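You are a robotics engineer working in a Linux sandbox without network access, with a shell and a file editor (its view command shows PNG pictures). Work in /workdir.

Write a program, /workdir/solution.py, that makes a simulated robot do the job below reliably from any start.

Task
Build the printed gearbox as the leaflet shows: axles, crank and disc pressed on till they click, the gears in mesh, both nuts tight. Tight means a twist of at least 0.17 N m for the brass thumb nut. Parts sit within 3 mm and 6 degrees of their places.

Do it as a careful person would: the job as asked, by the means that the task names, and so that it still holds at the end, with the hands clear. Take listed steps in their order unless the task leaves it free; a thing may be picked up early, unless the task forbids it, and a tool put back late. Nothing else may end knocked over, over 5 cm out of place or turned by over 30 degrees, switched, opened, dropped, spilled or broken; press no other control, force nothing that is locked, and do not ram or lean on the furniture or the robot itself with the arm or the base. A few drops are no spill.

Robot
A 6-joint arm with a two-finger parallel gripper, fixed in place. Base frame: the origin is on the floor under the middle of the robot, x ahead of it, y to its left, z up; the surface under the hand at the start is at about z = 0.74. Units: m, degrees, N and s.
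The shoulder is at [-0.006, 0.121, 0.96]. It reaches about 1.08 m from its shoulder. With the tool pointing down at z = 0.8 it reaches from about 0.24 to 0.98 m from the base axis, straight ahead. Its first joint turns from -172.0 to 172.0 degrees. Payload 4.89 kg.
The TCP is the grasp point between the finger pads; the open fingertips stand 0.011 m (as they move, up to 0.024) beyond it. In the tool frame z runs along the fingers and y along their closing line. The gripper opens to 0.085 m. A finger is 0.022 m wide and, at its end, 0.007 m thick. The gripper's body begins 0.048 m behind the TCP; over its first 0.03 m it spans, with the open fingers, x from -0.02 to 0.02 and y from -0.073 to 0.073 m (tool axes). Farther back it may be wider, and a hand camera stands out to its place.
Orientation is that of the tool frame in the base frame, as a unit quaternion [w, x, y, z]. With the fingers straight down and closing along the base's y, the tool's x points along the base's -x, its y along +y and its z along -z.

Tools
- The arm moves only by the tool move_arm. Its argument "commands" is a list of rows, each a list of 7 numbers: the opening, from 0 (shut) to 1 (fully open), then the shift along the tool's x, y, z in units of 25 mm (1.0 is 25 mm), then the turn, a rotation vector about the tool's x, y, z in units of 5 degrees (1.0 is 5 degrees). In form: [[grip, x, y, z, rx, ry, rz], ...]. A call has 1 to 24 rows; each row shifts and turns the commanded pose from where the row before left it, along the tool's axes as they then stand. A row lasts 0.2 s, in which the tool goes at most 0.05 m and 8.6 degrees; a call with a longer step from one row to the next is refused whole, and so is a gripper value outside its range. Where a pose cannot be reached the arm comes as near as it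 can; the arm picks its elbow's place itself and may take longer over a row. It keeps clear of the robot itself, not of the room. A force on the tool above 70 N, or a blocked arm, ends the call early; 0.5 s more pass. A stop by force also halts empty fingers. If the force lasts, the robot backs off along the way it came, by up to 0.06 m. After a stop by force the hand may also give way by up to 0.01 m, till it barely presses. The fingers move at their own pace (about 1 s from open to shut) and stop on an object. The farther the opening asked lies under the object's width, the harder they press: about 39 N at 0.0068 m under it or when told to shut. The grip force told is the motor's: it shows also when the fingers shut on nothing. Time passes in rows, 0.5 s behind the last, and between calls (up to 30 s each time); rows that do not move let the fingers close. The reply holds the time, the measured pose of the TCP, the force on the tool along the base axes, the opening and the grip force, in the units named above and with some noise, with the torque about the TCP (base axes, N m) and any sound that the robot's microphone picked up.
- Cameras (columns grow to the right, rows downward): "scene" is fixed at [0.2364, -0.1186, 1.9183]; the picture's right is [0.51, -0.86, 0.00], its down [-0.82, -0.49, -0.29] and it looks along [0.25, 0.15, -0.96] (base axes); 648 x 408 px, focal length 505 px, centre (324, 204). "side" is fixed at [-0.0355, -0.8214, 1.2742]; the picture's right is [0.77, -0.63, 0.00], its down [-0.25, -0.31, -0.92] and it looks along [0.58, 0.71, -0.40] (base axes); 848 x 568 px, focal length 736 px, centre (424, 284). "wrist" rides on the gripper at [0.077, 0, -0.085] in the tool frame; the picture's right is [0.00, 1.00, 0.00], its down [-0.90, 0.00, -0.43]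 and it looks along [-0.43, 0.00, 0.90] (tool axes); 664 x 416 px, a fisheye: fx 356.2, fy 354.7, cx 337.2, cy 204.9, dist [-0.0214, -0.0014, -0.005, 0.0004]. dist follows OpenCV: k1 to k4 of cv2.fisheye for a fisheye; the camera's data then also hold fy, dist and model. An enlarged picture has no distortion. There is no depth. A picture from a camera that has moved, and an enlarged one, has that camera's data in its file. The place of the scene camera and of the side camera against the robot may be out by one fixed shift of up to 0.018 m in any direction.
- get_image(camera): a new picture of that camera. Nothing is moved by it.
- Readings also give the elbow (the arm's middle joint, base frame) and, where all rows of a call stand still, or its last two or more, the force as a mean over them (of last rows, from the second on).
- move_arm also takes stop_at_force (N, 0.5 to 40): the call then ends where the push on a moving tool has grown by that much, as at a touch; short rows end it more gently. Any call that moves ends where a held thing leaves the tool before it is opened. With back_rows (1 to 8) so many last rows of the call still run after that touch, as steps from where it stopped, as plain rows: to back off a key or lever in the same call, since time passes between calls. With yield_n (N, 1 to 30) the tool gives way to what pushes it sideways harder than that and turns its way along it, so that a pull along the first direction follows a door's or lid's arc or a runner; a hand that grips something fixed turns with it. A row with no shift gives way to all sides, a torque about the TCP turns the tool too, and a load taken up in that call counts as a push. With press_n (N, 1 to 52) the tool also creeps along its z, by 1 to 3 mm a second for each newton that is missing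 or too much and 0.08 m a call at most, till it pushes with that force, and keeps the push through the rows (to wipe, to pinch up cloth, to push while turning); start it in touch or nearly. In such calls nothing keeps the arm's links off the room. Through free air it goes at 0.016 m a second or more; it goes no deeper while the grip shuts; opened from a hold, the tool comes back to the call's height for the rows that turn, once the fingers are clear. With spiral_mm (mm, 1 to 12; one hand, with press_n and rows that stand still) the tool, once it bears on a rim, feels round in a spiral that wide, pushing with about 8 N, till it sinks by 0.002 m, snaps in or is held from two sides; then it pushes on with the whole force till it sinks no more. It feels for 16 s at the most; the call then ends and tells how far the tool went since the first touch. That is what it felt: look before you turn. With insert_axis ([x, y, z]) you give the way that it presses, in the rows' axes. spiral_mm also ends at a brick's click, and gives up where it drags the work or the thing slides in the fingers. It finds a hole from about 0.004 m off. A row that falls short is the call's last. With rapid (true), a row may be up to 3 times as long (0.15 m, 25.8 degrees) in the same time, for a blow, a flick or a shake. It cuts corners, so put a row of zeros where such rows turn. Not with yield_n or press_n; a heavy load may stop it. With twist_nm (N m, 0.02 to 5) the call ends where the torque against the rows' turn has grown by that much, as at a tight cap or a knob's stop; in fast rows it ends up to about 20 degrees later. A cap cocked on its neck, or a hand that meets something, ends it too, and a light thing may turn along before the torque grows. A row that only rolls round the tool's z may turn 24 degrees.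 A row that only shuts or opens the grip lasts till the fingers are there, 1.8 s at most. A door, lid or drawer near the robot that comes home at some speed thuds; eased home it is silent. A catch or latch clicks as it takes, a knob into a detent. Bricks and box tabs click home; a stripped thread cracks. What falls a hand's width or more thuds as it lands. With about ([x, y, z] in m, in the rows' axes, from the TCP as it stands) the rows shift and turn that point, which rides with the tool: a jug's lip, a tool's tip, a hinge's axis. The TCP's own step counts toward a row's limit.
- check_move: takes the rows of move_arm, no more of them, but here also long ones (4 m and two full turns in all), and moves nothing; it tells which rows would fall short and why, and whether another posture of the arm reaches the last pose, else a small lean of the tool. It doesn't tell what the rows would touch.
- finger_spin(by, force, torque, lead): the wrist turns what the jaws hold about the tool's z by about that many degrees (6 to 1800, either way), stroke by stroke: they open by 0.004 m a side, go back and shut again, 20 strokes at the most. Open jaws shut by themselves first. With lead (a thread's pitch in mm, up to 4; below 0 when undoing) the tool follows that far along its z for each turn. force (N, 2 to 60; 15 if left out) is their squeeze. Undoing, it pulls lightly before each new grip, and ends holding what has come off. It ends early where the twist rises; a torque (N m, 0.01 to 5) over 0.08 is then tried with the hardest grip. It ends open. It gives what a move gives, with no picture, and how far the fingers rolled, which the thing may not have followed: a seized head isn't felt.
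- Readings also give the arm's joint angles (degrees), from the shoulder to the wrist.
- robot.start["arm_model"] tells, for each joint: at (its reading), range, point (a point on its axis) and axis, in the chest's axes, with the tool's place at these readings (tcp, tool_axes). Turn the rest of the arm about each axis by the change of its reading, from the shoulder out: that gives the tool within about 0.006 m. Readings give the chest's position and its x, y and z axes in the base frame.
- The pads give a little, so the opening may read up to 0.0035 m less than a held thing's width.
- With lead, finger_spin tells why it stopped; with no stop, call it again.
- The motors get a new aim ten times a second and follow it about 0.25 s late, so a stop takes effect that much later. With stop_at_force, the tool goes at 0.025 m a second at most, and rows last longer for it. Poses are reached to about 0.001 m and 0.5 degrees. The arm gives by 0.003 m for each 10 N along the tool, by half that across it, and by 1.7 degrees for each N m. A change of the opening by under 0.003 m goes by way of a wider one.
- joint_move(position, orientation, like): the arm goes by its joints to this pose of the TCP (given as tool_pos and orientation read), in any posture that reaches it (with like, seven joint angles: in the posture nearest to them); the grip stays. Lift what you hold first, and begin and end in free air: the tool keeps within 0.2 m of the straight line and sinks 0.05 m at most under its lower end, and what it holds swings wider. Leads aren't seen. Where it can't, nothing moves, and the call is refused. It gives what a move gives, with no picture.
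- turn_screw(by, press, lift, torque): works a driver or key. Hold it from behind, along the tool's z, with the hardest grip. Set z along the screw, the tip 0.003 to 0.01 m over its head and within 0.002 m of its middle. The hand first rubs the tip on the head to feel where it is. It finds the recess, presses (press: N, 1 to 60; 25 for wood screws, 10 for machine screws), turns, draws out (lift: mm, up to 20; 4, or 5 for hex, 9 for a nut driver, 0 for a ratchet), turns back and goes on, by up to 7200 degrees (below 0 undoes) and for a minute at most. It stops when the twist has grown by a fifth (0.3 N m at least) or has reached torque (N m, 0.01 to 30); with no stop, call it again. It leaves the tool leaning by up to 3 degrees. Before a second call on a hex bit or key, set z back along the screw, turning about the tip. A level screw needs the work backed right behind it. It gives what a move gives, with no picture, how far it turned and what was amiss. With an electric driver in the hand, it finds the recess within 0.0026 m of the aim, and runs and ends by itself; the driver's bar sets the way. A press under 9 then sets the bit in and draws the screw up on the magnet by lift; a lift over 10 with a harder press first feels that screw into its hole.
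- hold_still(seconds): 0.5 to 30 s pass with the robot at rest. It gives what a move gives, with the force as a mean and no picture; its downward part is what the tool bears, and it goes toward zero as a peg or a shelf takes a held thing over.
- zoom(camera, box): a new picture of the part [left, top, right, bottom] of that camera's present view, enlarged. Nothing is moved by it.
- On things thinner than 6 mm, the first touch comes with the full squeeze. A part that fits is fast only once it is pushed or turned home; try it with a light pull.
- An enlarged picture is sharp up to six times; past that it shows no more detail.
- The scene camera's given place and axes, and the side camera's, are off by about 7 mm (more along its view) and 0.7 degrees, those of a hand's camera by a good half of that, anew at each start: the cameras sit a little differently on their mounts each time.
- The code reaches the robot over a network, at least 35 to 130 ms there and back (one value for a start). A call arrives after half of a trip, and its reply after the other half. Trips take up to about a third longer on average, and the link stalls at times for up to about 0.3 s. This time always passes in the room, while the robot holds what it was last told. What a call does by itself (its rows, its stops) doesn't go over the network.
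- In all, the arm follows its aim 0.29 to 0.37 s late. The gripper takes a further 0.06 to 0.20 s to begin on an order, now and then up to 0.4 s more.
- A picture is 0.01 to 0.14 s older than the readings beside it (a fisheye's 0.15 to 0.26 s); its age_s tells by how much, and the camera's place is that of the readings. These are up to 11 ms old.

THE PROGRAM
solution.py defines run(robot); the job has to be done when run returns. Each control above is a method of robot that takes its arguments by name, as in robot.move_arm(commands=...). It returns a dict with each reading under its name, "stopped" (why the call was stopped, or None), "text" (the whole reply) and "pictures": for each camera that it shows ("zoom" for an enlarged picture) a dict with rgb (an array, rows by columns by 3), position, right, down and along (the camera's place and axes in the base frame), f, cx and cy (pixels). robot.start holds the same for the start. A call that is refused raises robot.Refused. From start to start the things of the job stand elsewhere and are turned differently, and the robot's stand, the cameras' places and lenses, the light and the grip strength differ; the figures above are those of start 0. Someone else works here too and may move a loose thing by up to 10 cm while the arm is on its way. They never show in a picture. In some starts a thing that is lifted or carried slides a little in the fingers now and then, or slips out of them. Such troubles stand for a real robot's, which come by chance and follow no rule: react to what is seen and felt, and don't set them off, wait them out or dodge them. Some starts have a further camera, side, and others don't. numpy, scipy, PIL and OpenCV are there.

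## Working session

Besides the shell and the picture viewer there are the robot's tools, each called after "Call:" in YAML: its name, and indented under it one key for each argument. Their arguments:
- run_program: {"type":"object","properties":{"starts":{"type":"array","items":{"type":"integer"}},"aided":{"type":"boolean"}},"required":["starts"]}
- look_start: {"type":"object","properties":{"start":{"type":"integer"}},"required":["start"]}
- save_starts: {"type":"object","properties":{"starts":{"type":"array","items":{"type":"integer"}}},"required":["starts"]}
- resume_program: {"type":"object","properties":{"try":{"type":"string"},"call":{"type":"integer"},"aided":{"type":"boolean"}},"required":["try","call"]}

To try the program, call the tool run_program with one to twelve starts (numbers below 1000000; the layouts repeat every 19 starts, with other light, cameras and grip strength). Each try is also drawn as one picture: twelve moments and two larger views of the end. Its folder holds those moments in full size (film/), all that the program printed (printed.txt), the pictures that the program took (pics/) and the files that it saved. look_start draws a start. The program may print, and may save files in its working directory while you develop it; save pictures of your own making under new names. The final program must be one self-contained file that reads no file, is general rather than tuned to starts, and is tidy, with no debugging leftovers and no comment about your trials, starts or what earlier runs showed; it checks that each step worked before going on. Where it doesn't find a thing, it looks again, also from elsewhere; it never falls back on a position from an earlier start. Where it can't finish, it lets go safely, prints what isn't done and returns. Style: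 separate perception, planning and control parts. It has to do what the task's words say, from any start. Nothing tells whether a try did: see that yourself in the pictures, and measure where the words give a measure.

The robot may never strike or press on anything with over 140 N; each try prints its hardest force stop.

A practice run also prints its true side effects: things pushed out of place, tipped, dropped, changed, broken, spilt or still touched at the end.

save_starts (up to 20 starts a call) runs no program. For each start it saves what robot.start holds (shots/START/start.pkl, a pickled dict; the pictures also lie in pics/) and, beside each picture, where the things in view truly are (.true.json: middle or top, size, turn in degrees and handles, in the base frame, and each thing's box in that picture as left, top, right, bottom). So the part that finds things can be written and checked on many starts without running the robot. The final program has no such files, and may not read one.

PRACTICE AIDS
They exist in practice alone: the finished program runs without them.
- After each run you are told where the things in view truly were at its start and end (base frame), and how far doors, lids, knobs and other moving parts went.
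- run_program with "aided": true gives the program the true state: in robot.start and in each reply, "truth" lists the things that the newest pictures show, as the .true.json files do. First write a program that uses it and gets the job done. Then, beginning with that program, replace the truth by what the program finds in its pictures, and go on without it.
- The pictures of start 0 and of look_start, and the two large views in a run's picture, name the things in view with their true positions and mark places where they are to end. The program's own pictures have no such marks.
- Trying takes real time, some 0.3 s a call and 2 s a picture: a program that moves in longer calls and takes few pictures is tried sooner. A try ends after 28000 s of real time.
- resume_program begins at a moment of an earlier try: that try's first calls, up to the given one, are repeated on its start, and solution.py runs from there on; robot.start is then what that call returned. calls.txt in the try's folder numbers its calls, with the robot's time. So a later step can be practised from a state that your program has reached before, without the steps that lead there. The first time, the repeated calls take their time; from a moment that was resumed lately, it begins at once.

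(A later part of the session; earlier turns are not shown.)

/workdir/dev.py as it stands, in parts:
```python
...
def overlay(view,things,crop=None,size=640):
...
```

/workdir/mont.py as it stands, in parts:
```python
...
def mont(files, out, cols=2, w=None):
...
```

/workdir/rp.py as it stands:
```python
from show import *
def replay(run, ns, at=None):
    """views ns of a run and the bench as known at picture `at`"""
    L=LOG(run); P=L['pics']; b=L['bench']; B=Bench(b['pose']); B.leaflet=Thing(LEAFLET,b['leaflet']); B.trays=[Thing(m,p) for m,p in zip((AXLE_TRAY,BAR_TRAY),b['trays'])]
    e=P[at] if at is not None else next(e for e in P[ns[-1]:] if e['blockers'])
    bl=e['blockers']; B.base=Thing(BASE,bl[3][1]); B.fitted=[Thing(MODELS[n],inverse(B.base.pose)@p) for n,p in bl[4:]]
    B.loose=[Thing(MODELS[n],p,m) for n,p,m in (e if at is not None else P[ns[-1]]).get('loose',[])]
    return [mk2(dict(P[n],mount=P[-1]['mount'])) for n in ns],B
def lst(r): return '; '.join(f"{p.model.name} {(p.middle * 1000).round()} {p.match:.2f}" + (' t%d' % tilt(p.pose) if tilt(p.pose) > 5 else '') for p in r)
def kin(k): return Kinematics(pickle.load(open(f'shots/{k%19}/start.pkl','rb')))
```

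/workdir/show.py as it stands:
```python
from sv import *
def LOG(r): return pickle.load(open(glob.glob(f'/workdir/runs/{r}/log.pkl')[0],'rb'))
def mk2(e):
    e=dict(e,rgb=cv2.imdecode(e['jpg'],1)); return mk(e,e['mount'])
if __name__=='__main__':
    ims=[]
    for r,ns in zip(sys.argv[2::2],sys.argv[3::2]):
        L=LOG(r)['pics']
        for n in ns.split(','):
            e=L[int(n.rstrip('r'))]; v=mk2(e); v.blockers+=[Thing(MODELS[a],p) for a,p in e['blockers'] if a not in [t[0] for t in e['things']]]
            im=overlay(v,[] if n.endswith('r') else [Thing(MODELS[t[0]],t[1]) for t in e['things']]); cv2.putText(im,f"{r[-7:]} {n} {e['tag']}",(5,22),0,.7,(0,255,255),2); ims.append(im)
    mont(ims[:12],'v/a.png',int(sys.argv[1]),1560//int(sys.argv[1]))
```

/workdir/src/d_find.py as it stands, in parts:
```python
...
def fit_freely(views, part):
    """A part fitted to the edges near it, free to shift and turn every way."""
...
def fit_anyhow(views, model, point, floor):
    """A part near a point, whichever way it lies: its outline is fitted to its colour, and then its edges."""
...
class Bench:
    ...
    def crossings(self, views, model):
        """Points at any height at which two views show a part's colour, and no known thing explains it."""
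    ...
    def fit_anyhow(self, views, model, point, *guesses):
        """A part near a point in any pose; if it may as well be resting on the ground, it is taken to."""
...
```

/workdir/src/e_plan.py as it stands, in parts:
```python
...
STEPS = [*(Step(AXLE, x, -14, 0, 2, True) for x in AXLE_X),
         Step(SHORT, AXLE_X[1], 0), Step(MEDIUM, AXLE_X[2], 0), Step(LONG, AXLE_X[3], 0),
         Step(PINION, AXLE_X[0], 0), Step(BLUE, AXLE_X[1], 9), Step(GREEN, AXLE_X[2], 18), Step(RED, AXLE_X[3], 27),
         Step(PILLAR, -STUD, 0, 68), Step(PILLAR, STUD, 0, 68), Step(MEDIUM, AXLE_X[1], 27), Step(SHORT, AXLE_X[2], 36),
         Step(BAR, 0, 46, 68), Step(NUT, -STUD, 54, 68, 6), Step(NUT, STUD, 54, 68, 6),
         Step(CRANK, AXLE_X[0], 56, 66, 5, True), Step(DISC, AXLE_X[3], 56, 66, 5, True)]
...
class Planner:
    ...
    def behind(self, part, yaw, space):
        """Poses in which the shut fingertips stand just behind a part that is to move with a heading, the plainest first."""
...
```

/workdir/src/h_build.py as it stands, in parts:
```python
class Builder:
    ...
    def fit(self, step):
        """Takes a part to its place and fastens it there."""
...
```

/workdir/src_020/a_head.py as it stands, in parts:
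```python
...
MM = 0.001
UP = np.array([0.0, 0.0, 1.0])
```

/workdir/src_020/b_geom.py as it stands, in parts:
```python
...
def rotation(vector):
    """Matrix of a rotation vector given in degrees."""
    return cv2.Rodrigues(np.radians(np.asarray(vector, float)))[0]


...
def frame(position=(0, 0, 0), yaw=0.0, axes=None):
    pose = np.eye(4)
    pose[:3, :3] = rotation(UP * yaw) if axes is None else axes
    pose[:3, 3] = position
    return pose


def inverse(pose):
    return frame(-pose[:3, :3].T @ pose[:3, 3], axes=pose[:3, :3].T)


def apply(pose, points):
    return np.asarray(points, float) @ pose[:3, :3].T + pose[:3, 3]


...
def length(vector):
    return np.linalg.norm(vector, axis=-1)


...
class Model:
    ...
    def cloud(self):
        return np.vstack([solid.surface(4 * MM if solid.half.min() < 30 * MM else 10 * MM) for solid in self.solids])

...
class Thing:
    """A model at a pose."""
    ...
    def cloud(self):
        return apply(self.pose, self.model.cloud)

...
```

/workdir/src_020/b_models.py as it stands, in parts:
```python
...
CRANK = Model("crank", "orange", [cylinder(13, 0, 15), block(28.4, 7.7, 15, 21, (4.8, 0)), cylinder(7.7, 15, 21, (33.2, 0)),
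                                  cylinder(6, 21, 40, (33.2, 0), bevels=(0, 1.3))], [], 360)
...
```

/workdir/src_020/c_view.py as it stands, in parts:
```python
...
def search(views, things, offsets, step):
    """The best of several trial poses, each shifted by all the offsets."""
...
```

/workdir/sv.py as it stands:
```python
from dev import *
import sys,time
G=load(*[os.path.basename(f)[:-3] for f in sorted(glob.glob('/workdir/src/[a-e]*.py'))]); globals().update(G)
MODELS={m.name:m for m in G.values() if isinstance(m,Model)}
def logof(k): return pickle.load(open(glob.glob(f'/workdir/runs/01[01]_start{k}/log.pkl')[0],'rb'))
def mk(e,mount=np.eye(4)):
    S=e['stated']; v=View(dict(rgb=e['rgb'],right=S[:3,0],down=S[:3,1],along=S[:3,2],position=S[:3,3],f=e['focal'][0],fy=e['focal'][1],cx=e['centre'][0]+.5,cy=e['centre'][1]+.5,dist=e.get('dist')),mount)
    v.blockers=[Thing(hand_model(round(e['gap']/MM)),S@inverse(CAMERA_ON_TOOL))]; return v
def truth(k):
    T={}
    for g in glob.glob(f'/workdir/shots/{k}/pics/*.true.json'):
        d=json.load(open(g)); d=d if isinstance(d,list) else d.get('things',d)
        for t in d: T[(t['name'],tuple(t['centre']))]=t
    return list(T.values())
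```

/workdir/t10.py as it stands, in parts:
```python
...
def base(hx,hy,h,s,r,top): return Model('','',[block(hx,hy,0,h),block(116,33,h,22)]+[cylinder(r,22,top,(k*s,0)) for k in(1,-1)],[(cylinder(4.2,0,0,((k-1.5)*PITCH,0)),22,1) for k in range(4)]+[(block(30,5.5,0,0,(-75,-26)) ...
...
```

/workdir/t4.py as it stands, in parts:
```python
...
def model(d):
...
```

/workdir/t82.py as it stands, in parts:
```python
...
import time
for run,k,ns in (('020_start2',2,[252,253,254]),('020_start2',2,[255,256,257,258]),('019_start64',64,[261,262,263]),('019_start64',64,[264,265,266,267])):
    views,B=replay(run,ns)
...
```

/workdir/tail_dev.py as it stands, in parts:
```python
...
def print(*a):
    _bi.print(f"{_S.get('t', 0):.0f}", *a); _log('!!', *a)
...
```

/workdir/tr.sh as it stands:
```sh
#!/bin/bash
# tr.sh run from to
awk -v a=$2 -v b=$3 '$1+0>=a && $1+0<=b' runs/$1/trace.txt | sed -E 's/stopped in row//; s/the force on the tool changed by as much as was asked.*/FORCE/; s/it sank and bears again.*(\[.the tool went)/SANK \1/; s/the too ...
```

```bash
cd /workdir && ./tr.sh 021_start4 391 440 170 | grep -v "send<travel" | head -40; grep calibrated runs/021_start4/trace.txt; ./tr.sh 021_start4 80 171 170 | grep -E "lower|sink|fasten|on pin|base|in hand" | head -70; python show.py 3 021_start4 44,47,56,44r,47r,56r
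```

```text
 391.7 send<set_fingers [553.8 178.9 846.7] F [0.1, 0.2, 0.0] Mz 0.01 gap 0.0225 0.1 
 397.0 pic 64 grasp<fetch
 397.0 refit axle [516.3 171.7 743.4] yaw 23.3 tilt 90.1 m 0.94 moved [-0. -0.1 0. ]
 398.8 send<grasp [575.5 197.5 764.5] F [-0.4, 0.2, -0.2] Mz 0.02 gap 0.0225 0.0 
 400.3 send<set_fingers [575.4 197.5 764.5] F [1.1, -0.5, -0.7] Mz -0.05 gap 0.0078 21.7 
 400.3 pic 65 grasp<fetch
 400.3 in hand axle moved [ 0.2 -0.5 0.2] tilt 90.1 m 0.86 (was 0.94)
 402.1 send<fetch [576.7 197.1 793.8] held@[-43. 92.3 12.1] F [0.5, 0.1, -1.0] Mz 0.05 gap 0.0078 22.5 
 407.4 pic 66 sight<_sight3
 407.4 in hand axle moved [ 0. -0. -0.] tilt 0.1 m 0.71 (was 0.86)
 407.4 base True base [578.3 89.8 738.8] yaw 11.7 tilt 0.0 m 0.95
 409.5 send<sink [618.8 114. 836.8] held@[59.4 -0.2 12. ] F [0.6, 0.6, -1.1] Mz 0.01 gap 0.0078 21.4 
 409.5 pic 67 sight<_sight3
 409.5 in hand axle SLID moved [-0. -0. -0.8] tilt 0.0 m 0.77 (was 0.71)
 409.5 base True base [578.3 89.6 738.8] yaw 11.7 tilt 0.0 m 0.91
 411.0 send<sink [618.8 113.8 832. ] held@[59. 0.1 7.7] F [0.7, -0.5, -0.3] Mz 0.0 gap 0.0078 21.7 
 412.2 send<sink [617.7 113.7 828.3] held@[57.9 0.3 4. ] F [0.4, -0.5, 0.3] Mz 0.0 gap 0.0078 22.0 
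 414.9 send<lower [617.3 113.7 810.5] held@[ 57.8 0. -13.6] F [-1.3, 0.2, 0.2] Mz -0.02 gap 0.0078 21.9 ['heard: snap'] 11: FORCE
 416.4 send<fasten [617.5 113.7 810. ] held@[ 58.6 -0.5 -13.8] F [-4.4, -0.1, 11.4] Mz -0.04 gap 0.0078 21.7 
 417.5 send<fasten [617.3 113.6 810.1] held@[ 58.1 -0.4 -13.9] F [-0.5, 2.2, 4.6] Mz 0.03 gap 0.0078 21.9 
 419.2 send<set_fingers [617.3 113.6 810. ] F [0.8, 0.2, 0.1] Mz 0.03 gap 0.0179 0.1 
 421.1 send<rise [616.4 114.3 877.4] F [0.7, -0.3, -0.1] Mz 0.02 gap 0.0179 0.1 
 423.2 send<set_fingers [616.4 114.2 877.3] F [0.9, 0.8, 0.0] Mz 0.01 gap 0.0848 0.0 
 423.2 pic 68 on_pin<inspect
 423.2 base True base [578.3 89.8 738.8] yaw 11.6 tilt 0.0 m 0.95
 423.2 on pin axle [0. 0. 0.5] yaw 0.0 m 0.85
 423.2 ===== 4 the long spacer at x = 58 mm
 427.3 pic 69 close_up<examine
 427.3 fit long spacer [536.5 273. 738.8] yaw 0.0 tilt 0.0 m 0.87
 427.3 pic 70 revisit<choose
 427.3 grip 0s pitch 0 yaw 15 held [ 0. 0. 36.9] w 0.018 o 0.032 direct True cost 0.0
 429.4 send<set_fingers [542.9 277.1 854.5] F [-0.6, -0.4, -0.5] Mz 0.0 gap 0.0319 0.1 
 432.1 pic 71 grasp<fetch
 432.1 refit long spacer [536.7 273.1 738.8] yaw 0.0 tilt 0.0 m 0.83 moved [0.2 0. 0. ]
 434.1 send<grasp [537.1 273.4 774.2] F [0.2, 0.2, -1.0] Mz 0.02 gap 0.0319 0.1 
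 435.8 send<set_fingers [537.1 273.4 774.3] F [0.4, -0.1, 0.4] Mz -0.02 gap 0.0176 21.8 
 435.8 pic 72 grasp<fetch
 435.8 in hand long spacer moved [ 0.1 0.2 -0. ] tilt 0.0 m 0.82 (was 0.83)
 437.4 send<fetch [537.1 272.4 805. ] held@[ -4.1 187. 8.7] F [0.0, 0.7, -0.1] Mz -0.01 gap 0.0176 21.5 
   61.6 calibrated True [ -2.7   1.2 -10.3] base [578.5  90.2 738.8] yaw 11.8 tilt 0.0 m 0.90
 88.0 in hand axle SLID moved [-0.9 0.6 -0. ] tilt 0.0 m 0.76 (was 0.67)
 93.6 in hand axle moved [ 0. -0.3 0. ] tilt 0.0 m 0.78 (was 0.76)
 93.6 base True base [578.5 90.3 738.8] yaw 11.7 tilt 0.0 m 0.81
 95.7 send<sink [519.4 78.7 840.9] held@[-59. 0.8 11.7] F [0.0, 0.5, -1.7] Mz -0.01 gap 0.0077 21.9 
 95.7 in hand axle moved [0. 0. 0.] tilt 0.0 m 0.77 (was 0.78)
 95.7 base True base [578.6 90.3 738.8] yaw 11.7 tilt 0.0 m 0.79
 97.2 send<sink [520.2 77.7 835.7] held@[-58.6 -0.3 6.5] F [0.4, 0.0, -0.1] Mz 0.01 gap 0.0077 22.0 
 98.5 send<sink [520.3 77.8 833.4] held@[-58.5 -0.2 4.2] F [0.1, -0.6, -0.5] Mz 0.01 gap 0.0077 21.9 
 101.1 send<lower [520.8 77.9 814.9] held@[-57.8 -0.2 -14.3] F [0.0, 0.1, 1.1] Mz 0.01 gap 0.0077 21.6 ['heard: snap'] 10: FORCE
 102.6 send<fasten [520.9 77.9 814.9] held@[-57.7 -0.2 -14.3] F [-2.3, -0.1, 10.6] Mz -0.02 gap 0.0077 21.7 
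 103.7 send<fasten [520.8 77.9 814.9] held@[-57.9 -0.2 -14.3] F [0.2, -0.3, 0.0] Mz -0.01 gap 0.0077 21.8 
 108.9 base True base [578.8 90.3 738.8] yaw 11.8 tilt 0.0 m 0.75
 108.9 on pin axle [ 0. -0. -0.6] yaw 0.0 m 0.85
 120.6 in hand axle SLID moved [ 0.5 0.5 -0. ] tilt 0.0 m 0.73 (was 0.83)
 126.4 in hand axle moved [-0. -0.3 -0.3] tilt 0.0 m 0.79 (was 0.73)
 126.4 base True base [578.3 90.2 738.8] yaw 11.8 tilt 0.0 m 0.77
 128.5 send<sink [559.3 86.7 842.2] held@[-19.2 0.5 13. ] F [0.2, -0.7, 0.9] Mz 0.02 gap 0.0076 21.9 
 128.5 in hand axle moved [0. 0.1 0.1] tilt 0.0 m 0.77 (was 0.79)
 128.5 base True base [578.3 90.1 738.8] yaw 11.8 tilt 0.0 m 0.78
 129.9 send<sink [559.1 86. 837.6] held@[-19.5 -0. 8.3] F [-0.2, 0.2, -0.5] Mz 0.0 gap 0.0076 21.8 
 131.4 send<sink [559.4 86. 833.1] held@[-19.2 -0.1 3.8] F [-0.2, 1.1, 0.0] Mz -0.02 gap 0.0076 21.7 
 133.8 send<lower [559.2 86.2 815.7] held@[-19.4 0.2 -13.6] F [0.0, -0.3, 1.7] Mz -0.02 gap 0.0076 21.2 ['heard: snap'] 9: FORCE
 135.5 send<fasten [559.3 86.2 815.6] held@[-19.3 0.1 -13.7] F [-3.0, -0.6, 10.7] Mz 0.03 gap 0.0076 22.1 
 136.6 send<fasten [559.2 86. 815.6] held@[-19.2 0.1 -13.7] F [-0.2, 3.4, 3.1] Mz 0.02 gap 0.0076 21.8 
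 142.4 base True base [578.3 90.4 738.8] yaw 11.7 tilt 0.0 m 0.79
 142.4 on pin axle [ 0. -0. -0.6] yaw 0.0 m 0.86
 153.9 in hand axle moved [0.1 0.6 0. ] tilt 0.0 m 0.82 (was 0.87)
 159.9 in hand axle moved [ 0. -0.3 0.1] tilt 0.1 m 0.69 (was 0.82)
 159.9 base True base [578.3 90.2 738.8] yaw 11.7 tilt 0.0 m 0.79
 162.0 send<sink [596.5 95.5 841.2] held@[18.3 1.1 12.2] F [-1.0, -1.0, -1.0] Mz -0.02 gap 0.0076 21.3 
 162.0 in hand axle moved [0. 0.2 0. ] tilt 0.0 m 0.85 (was 0.69)
 162.0 base True base [578.7 89.9 738.8] yaw 11.7 tilt 0.0 m 0.76
 163.5 send<sink [597.9 93.9 836. ] held@[18.6 0.2 6.9] F [0.4, -0.1, -0.5] Mz -0.03 gap 0.0076 21.8 
 164.7 send<sink [598.1 93.8 833.9] held@[18.8 0. 4.8] F [-0.3, 0.4, -0.4] Mz -0.01 gap 0.0076 21.7 
 167.5 send<lower [598.6 93.7 815.2] held@[ 19.4 0.1 -13.9] F [0.8, 0.0, 0.2] Mz 0.03 gap 0.0076 21.6 ['heard: snap'] 11: FORCE
 169.0 send<fasten [598.6 93.7 815.2] held@[ 19.4 -0.1 -13.9] F [-3.0, 0.2, 10.9] Mz 0.0 gap 0.0076 22.1 
 170.1 send<fasten [598.6 93.7 815.2] held@[ 19.4 0.1 -13.9] F [0.4, 0.2, 3.3] Mz 0.02 gap 0.0076 22.4 
```

View /workdir/v/a.png

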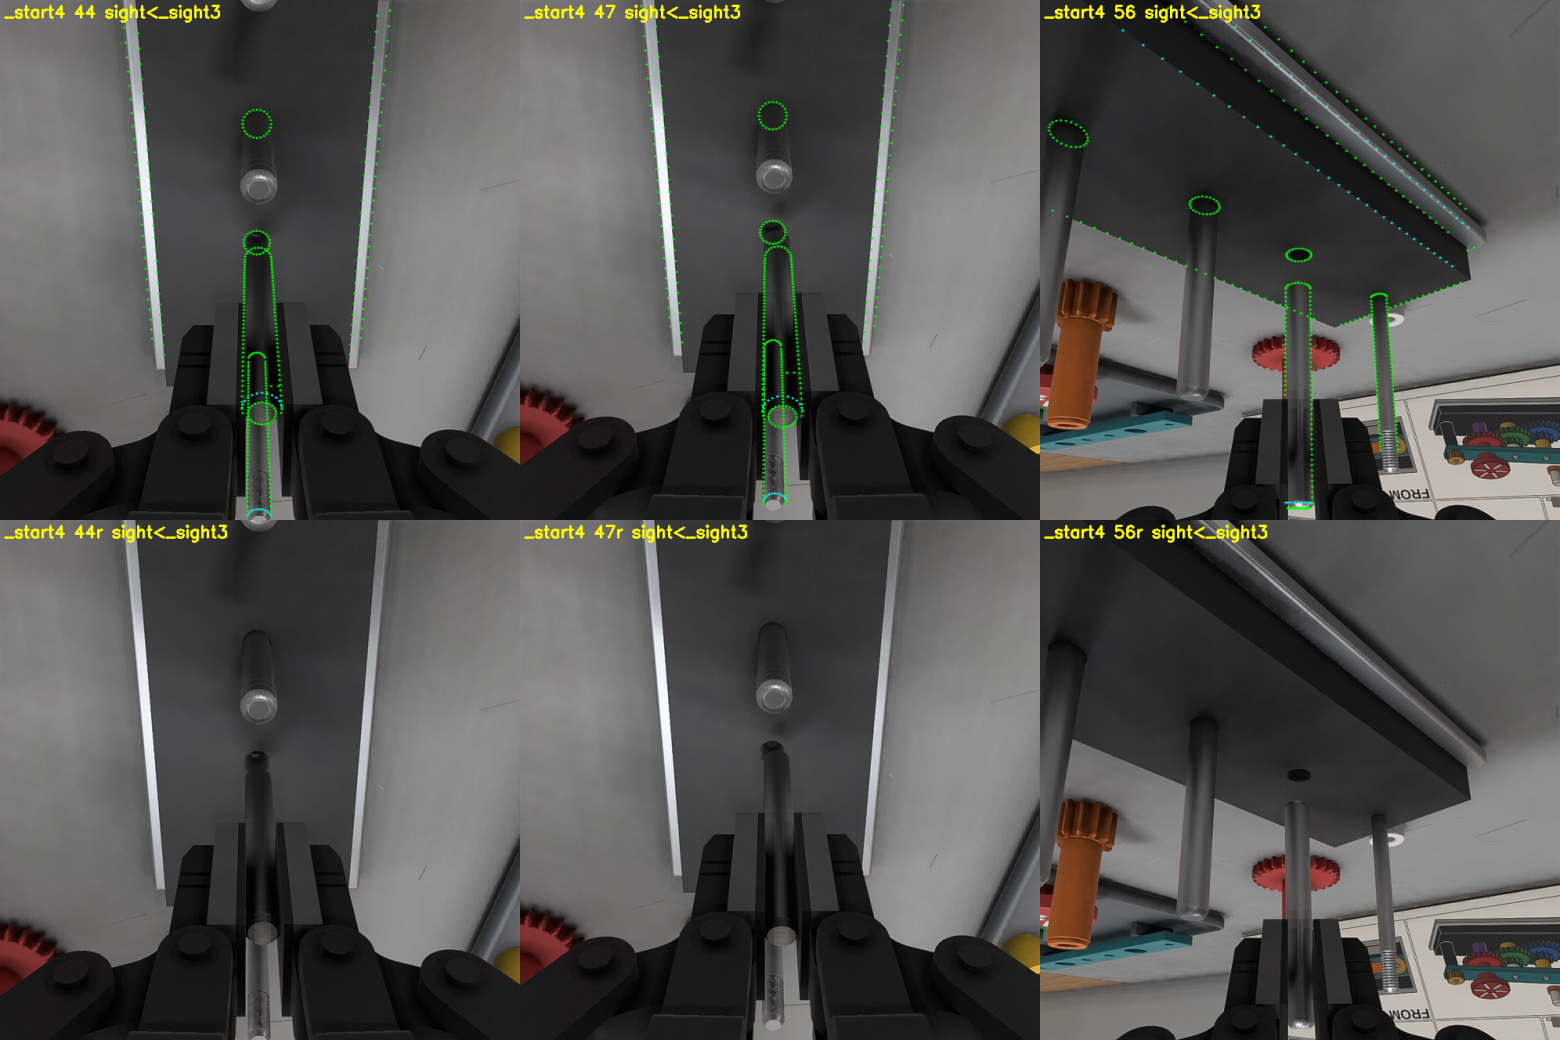

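```bash
cd /workdir && cat > t83.py <<'E'
import re,glob,numpy as np
import matplotlib
E
cat > t83.py <<'E'
import re,glob,numpy as np,cv2
rows=[]
for f in sorted(glob.glob('runs/01[789]_*/trace.txt')+glob.glob('runs/02*/trace.txt')):
    x=None; seq=[]; prev=None
    for l in open(f):
        m=re.search(r'===== \d+ the (.*) at x = (-?\d+)',l)
        if m:
            if seq: rows.append((f[5:-10],x,seq))
            x=round(int(m[2])/19.4)*19.4 if m[1]=='axle' else None; seq=[]
        m=re.search(r'send<(lower|sink).*held@\[(.*?)\]',l)
        if m and x is not None:
            p=np.array(m[2].split(),float)
            if m[1]=='lower': seq.append((p[0]-x,p[1],p[2],'snap' in l,'went' in l,prev[0]-x,prev[1]))
            else: prev=p
    if seq: rows.append((f[5:-10],x,seq))
print(len(rows),'axles; first-peck ok',sum(s[0][2]<-8 for _,_,s in rows))
for r,x,s in rows:
    if s[0][2]>=-8: print(r,round(x),' '.join(f"({a:.1f},{b:.1f}){'S' if sp else ''}{'+' if z<-8 else '-'}" for a,b,z,sn,sp,_,_ in s))
im=np.full((600,600,3),255,np.uint8)
for r in (.5,1,1.5,2): cv2.circle(im,(300,300),int(r*120),(200,200,200))
for r,x,s in rows:
    for a,b,z,sn,sp,pa,pb in s:
        if not sp: cv2.circle(im,(int(300+a*120+np.random.randn()*2),int(300-b*120+np.random.randn()*2)),3,(0,160,0) if z<-8 else (0,0,255),-1)
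cv2.imwrite('v/a.png',im)
E
python t83.py
```

```text
158 axles; first-peck ok 151
017_start22 -19 (-1.3,0.0)- (1.5,0.6)S+ (1.5,0.7)+
018_start44 -19 (-0.9,-0.5)- (-2.8,-1.4)S- (-2.5,-1.6)+ (-0.2,-0.9)- (-0.9,0.5)S- (-0.1,-0.4)+
019_start49 19 (0.6,0.2)- (-0.5,-0.3)+
019_start53 -19 (-1.0,0.0)- (-0.6,0.3)- (1.1,-0.2)+
021_start10 -58 (-0.8,0.2)- (0.5,-0.1)+
021_start4 58 (0.4,0.6)- (0.4,0.2)- (0.1,0.5)- (0.8,1.6)S- (0.3,0.1)- (1.5,-0.3)- (1.1,-0.1)- (1.7,0.4)S- (0.1,-0.9)- (1.5,-1.5)- (0.1,-1.2)- (0.0,0.3)S- (-0.4,0.0)+
021_start8 -19 (-0.9,-0.6)- (0.3,0.2)+
```

View /workdir/v/a.png

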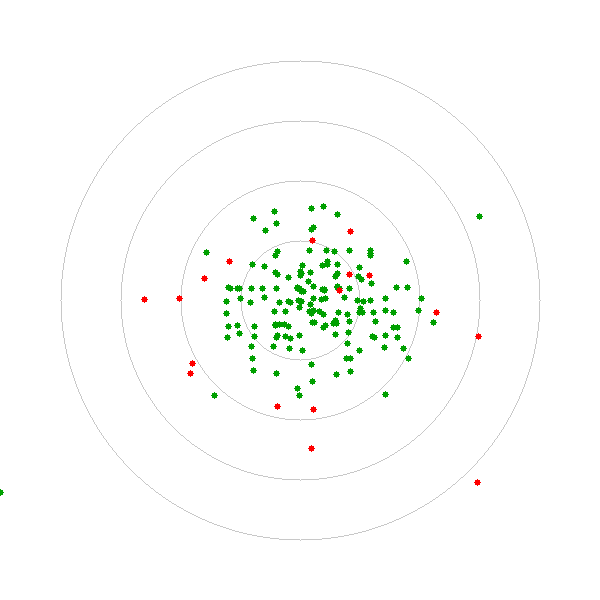

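```bash
cd /workdir && grep -l "meet the robot" runs/01[6-9]_*/trace.txt runs/02*/trace.txt | while read f; do echo $f $(grep -c "meet the robot" $f) $(grep -m1 "meet the robot" $f | cut -c1-90); done; cat > t84.py <<'E'
from rp import *
import time
def fit_tipped(views, model, point):
    turns=[rotation(UP*yaw)@rotation((0,tip,0)) for yaw,tip in product(range(0,360,12),range(12,180,12))]
    trials=[Thing(model, frame(point-axes@model.cloud.mean(0),axes=axes)) for axes in turns]
    offs=np.array(list(product(range(-4,5),repeat=3)))*2.5*MM; offs=offs[length(offs)<11*MM]
    fits=sorted((search(views,[t],offs,2.5*MM) for t in trials),key=lambda f:-f.match)[:3]
    return [fit_freely(views,f) for f in fits]
for run,ns in (('020_start2',[252,253,254]),('020_start2',[255,256,257,258]),('019_start64',[261,262,263]),('019_start64',[264,265,266,267]),
   ('021_start8',[116,117,118]),('021_start8',[119,120,121,122]),('021_start8',list(range(123,132))),('021_start3',[104,105,106]),('021_start3',[110,111,112,113]),('021_start3',[107,108,109]),('021_start3',[114,115,116]),('021_start3',[126,127,128])):
    views,B=replay(run,ns)
    if '021' in run: B.fitted=[f for f in B.fitted]
    vs=[v.behind(B.fixed+[p for p in B.loose if p.model is not CRANK]) for v in views]
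    B.loose=[p for p in B.loose if p.model is not CRANK]
    print(run,ns)
    for p in B.crossings(vs,CRANK)[:2]:
        near=sorted(vs,key=lambda v:length(v.eye-p))[:4]
        t=time.time(); a=fit_anyhow(near,CRANK,p,B.table); t1=time.time(); f=fit_tipped(near,CRANK,p)
        print('  ',(p*1000).round(),'colour',lst([a]),round(t1-t,1),'| edges',lst(f),round(time.time()-t1,1))
E
python t84.py
```

```text
runs/016_start0/trace.txt 22 1502.2 send<travel [277.2 -7.7 880. ] F [-0.2, 0.1, -0.3] Mz 0.03 gap 0.0852 0.0 ["o
runs/018_start38/trace.txt 1 501.9 send<lower [304. -63.2 817.8] held@[-104.2 0.2 1. ] F [1.9, -2.7, -0.5]
runs/021_start12/trace.txt 10 932.3 send<travel [452.7 95.1 818.8] F [-0.6, -0.6, 0.6] Mz -0.01 gap 0.0262 0.0 ["
runs/021_start3/trace.txt 24 878.7 send<travel [461. 30.8 820.8] held@[ -10.4 -138.4 52.4] F [0.5, -0.4, 0.2]
020_start2 [252, 253, 254]
   [497.  63. 830.] colour crank [494.  67. 819.] 0.42 t164 3.0 | edges crank [499.  63. 839.] 0.74 t29; crank [499.  63. 839.] 0.74 t29; crank [501.  63. 828.] 0.31 t120 4.8
020_start2 [255, 256, 257, 258]
   [496.  65. 828.] colour crank [510.  64. 829.] 0.28 t18 3.8 | edges crank [499.  64. 841.] 0.78 t31; crank [499.  64. 841.] 0.77 t31; crank [499.  64. 841.] 0.77 t31 6.8
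   [385.  53. 826.] colour crank [389.  47. 825.] 0.15 t86 3.8 | edges crank [403.  53. 833.] 0.21 t39; crank [401.  53. 834.] 0.14 t48; crank [406.  54. 823.] 0.26 t141 6.4
019_start64 [261, 262, 263]
   [566. 146. 832.] colour crank [567. 146. 839.] 0.78 t26 3.1 | edges crank [567. 146. 839.] 0.77 t26; crank [567. 146. 839.] 0.78 t26; crank [567. 146. 839.] 0.77 t26 4.7
019_start64 [264, 265, 266, 267]
   [566. 148. 830.] colour crank [557. 143. 819.] 0.26 t94 3.9 | edges crank [567. 146. 840.] 0.78 t27; crank [567. 146. 840.] 0.78 t27; crank [567. 146. 839.] 0.49 t30 6.5
   [541. 164. 803.] colour crank [568. 148. 821.] 0.25 t163 3.9 | edges crank [545. 167. 805.] 0.17 t12; crank [546. 171. 805.] 0.16 t24; crank [550. 171. 804.] 0.15 t10 6.1
021_start8 [116, 117, 118]
   [625. -30. 827.] colour crank [630. -27. 836.] 0.46 t25 2.8 | edges crank [632. -27. 821.] 0.38 t133; crank [633. -27. 822.] 0.36 t127; crank [633. -26. 823.] 0.38 t121 4.3
021_start8 [119, 120, 121, 122]
   [623. -30. 827.] colour crank [628. -27. 817.] 0.32 t157 3.7 | edges crank [627. -28. 816.] 0.27 t166; crank [621. -21. 824.] 0.28 t119; crank [627. -28. 816.] 0.33 t164 5.7
   [443. -21. 810.] colour crank [446. -23. 817.] 0.11 t88 3.3 | edges crank [446. -12. 827.] 0.07 t39; crank [448. -16. 827.] 0.06 t33; crank [447. -19. 825.] 0.10 t43 5.0
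021_start8 [123, 124, 125, 126, 127, 128, 129, 130, 131]
   [627. -29. 821.] colour crank [625. -33. 818.] 0.49 t156 3.2 | edges crank [634. -27. 819.] 0.32 t134; crank [634. -26. 821.] 0.27 t13; crank [631. -28. 816.] 0.31 t147 4.6
   [ 728. -656.  809.] colour crank [ 722. -657.  801.] 0.20 t103 2.8 | edges crank [ 732. -670.  816.] 0.20 t19; crank [ 730. -667.  825.] 0.22 t42; crank [ 737. -671.  817.] 0.22 t34 3.1
021_start3 [104, 105, 106]
   [677. 109. 756.] colour crank [679. 114. 749.] 0.60 t148 2.5 | edges crank [675. 106. 756.] 0.53 t130; crank [675. 115. 749.] 0.66 t172; crank [675. 106. 756.] 0.53 t130 4.1
021_start3 [110, 111, 112, 113]
   [674. 111. 756.] colour crank [667. 113. 766.] 0.42 t47 3.5 | edges crank [675. 125. 750.] 0.53 t139; crank [676. 114. 766.] 0.38 t10; crank [677. 125. 751.] 0.54 t138 5.6
021_start3 [107, 108, 109]
   [679. 108. 751.] colour crank [676. 112. 748.] 0.68 t160 3.1 | edges crank [675. 107. 755.] 0.40 t132; crank [677. 106. 750.] 0.41 t130; crank [678. 116. 741.] 0.41 t172 3.9
021_start3 [114, 115, 116]
   [678. 108. 752.] colour crank [676. 112. 749.] 0.63 t160 3.2 | edges crank [675. 107. 754.] 0.41 t131; crank [675. 118. 745.] 0.34 t168; crank [677. 104. 754.] 0.39 t131 4.0
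021_start3 [126, 127, 128]
   [678. 108. 752.] colour crank [676. 113. 749.] 0.63 t160 3.2 | edges crank [677. 107. 754.] 0.46 t131; crank [675. 116. 749.] 0.36 t177; crank [677. 104. 758.] 0.38 t136 4.0
```

```bash
cd /workdir && cat > t85.py <<'E'
from rp import *
import time
def fit_cocked(views, model, top):
    offsets = np.array(list(product(range(-3, 13), range(-3, 4), range(-6, 2)))) * 2 * MM
    fits = [search(views, [Thing(model, top @ frame(yaw=yaw) @ frame(axes=rotation((0, tip, 0)))) for tip in range(10, 51, 10)],
                   offsets @ (top @ frame(yaw=yaw))[:3, :3].T, 2 * MM) for yaw in range(0, 360, 10)]
    return sorted(fits, key=lambda fit: -fit.match)[:3]
ims=[]
import glob
cases=[('020_start2',[252,253,254]),('020_start2',[255,256,257,258]),('019_start64',[261,262,263]),('019_start64',[264,265,266,267]),
   ('021_start8',[116,117,118]),('021_start8',[119,120,121,122]),('021_start8',list(range(123,132))),('021_start8',[113,114,115])]
P=LOG('021_start6')['pics']; n=[e['n'] for e in P if 618<e['t']<700 and e['tag'].startswith('scan')]; cases+=[('021_start6',n[:3]),('021_start6',n[3:7])]
for run,ns in cases:
    views,B=replay(run,ns)
    B.loose=[p for p in B.loose if p.model is not CRANK]
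    vs=[v.behind(B.fixed+B.loose) for v in views]
    step=STEPS[18]; top=B.base.pose @ frame(step.place + UP * step.travel)
    near=sorted(vs,key=lambda v:length(v.eye-top[:3,3]))[:4]
    t=time.time(); f=[fit_freely(near,g) for g in fit_cocked(near,CRANK,top)]
    print(run,ns,lst(f),(apply(inverse(top),f[0].position)*1000).round(1),round(time.time()-t,1),[round(length(p-top[:3,3])*1000) for p in B.crossings(vs,CRANK)])
    if '021' in run: ims.append(overlay(near[0],[f[0]]))
mont(ims,'v/a.png',3,520)
E
python t85.py
```

```text
020_start2 [252, 253, 254] crank [499.  63. 839.] 0.75 t29; crank [499.  63. 839.] 0.74 t29; crank [499.  63. 839.] 0.73 t29 [ 3.7  1.7 -4.2] 3.6 [13]
020_start2 [255, 256, 257, 258] crank [499.  64. 841.] 0.77 t31; crank [499.  64. 841.] 0.78 t31; crank [499.  64. 841.] 0.78 t31 [ 3.5  2.1 -2.8] 4.9 [12, 100]
019_start64 [261, 262, 263] crank [567. 146. 839.] 0.78 t26; crank [567. 146. 839.] 0.78 t26; crank [567. 146. 839.] 0.77 t26 [ 0.5 -0.7 -5.8] 3.6 [10]
019_start64 [264, 265, 266, 267] crank [567. 146. 840.] 0.78 t27; crank [567. 146. 840.] 0.77 t27; crank [567. 146. 840.] 0.78 t27 [-0.   0.2 -5.1] 4.5 [8, 36, 36]
021_start8 [116, 117, 118] crank [629. -26. 838.] 0.81 t26; crank [630. -24. 835.] 0.48 t40; crank [629. -26. 838.] 0.81 t27 [18.3  2.1 -7. ] 3.6 [22]
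021_start8 [119, 120, 121, 122] crank [629. -26. 838.] 0.70 t27; crank [629. -26. 838.] 0.70 t27; crank [630. -25. 837.] 0.40 t37 [18.5  2.2 -6.2] 4.7 [21, 164, 213]
021_start8 [123, 124, 125, 126, 127, 128, 129, 130, 131] crank [630. -26. 838.] 0.81 t28; crank [622. -30. 849.] 0.45 t10; crank [627. -27. 840.] 0.51 t20 [18.6  1.9 -6.1] 3.0 [25, 629, 610]
021_start8 [113, 114, 115] crank [629. -26. 838.] 0.69 t28; crank [629. -26. 838.] 0.68 t28; crank [630. -26. 837.] 0.35 t30 [18.2  1.8 -6.1] 2.9 [22]
021_start6 [103, 104, 105] crank [723. 246. 837.] 0.79 t38; crank [723. 246. 838.] 0.79 t38; crank [708. 250. 830.] 0.37 t30 [14.1 -2.3 -4.9] 3.1 [20]
021_start6 [106, 107, 108, 109] crank [723. 246. 839.] 0.79 t38; crank [722. 247. 839.] 0.78 t37; crank [723. 247. 838.] 0.50 t37 [13.8 -2.2 -3.7] 4.6 [20, 243]
```

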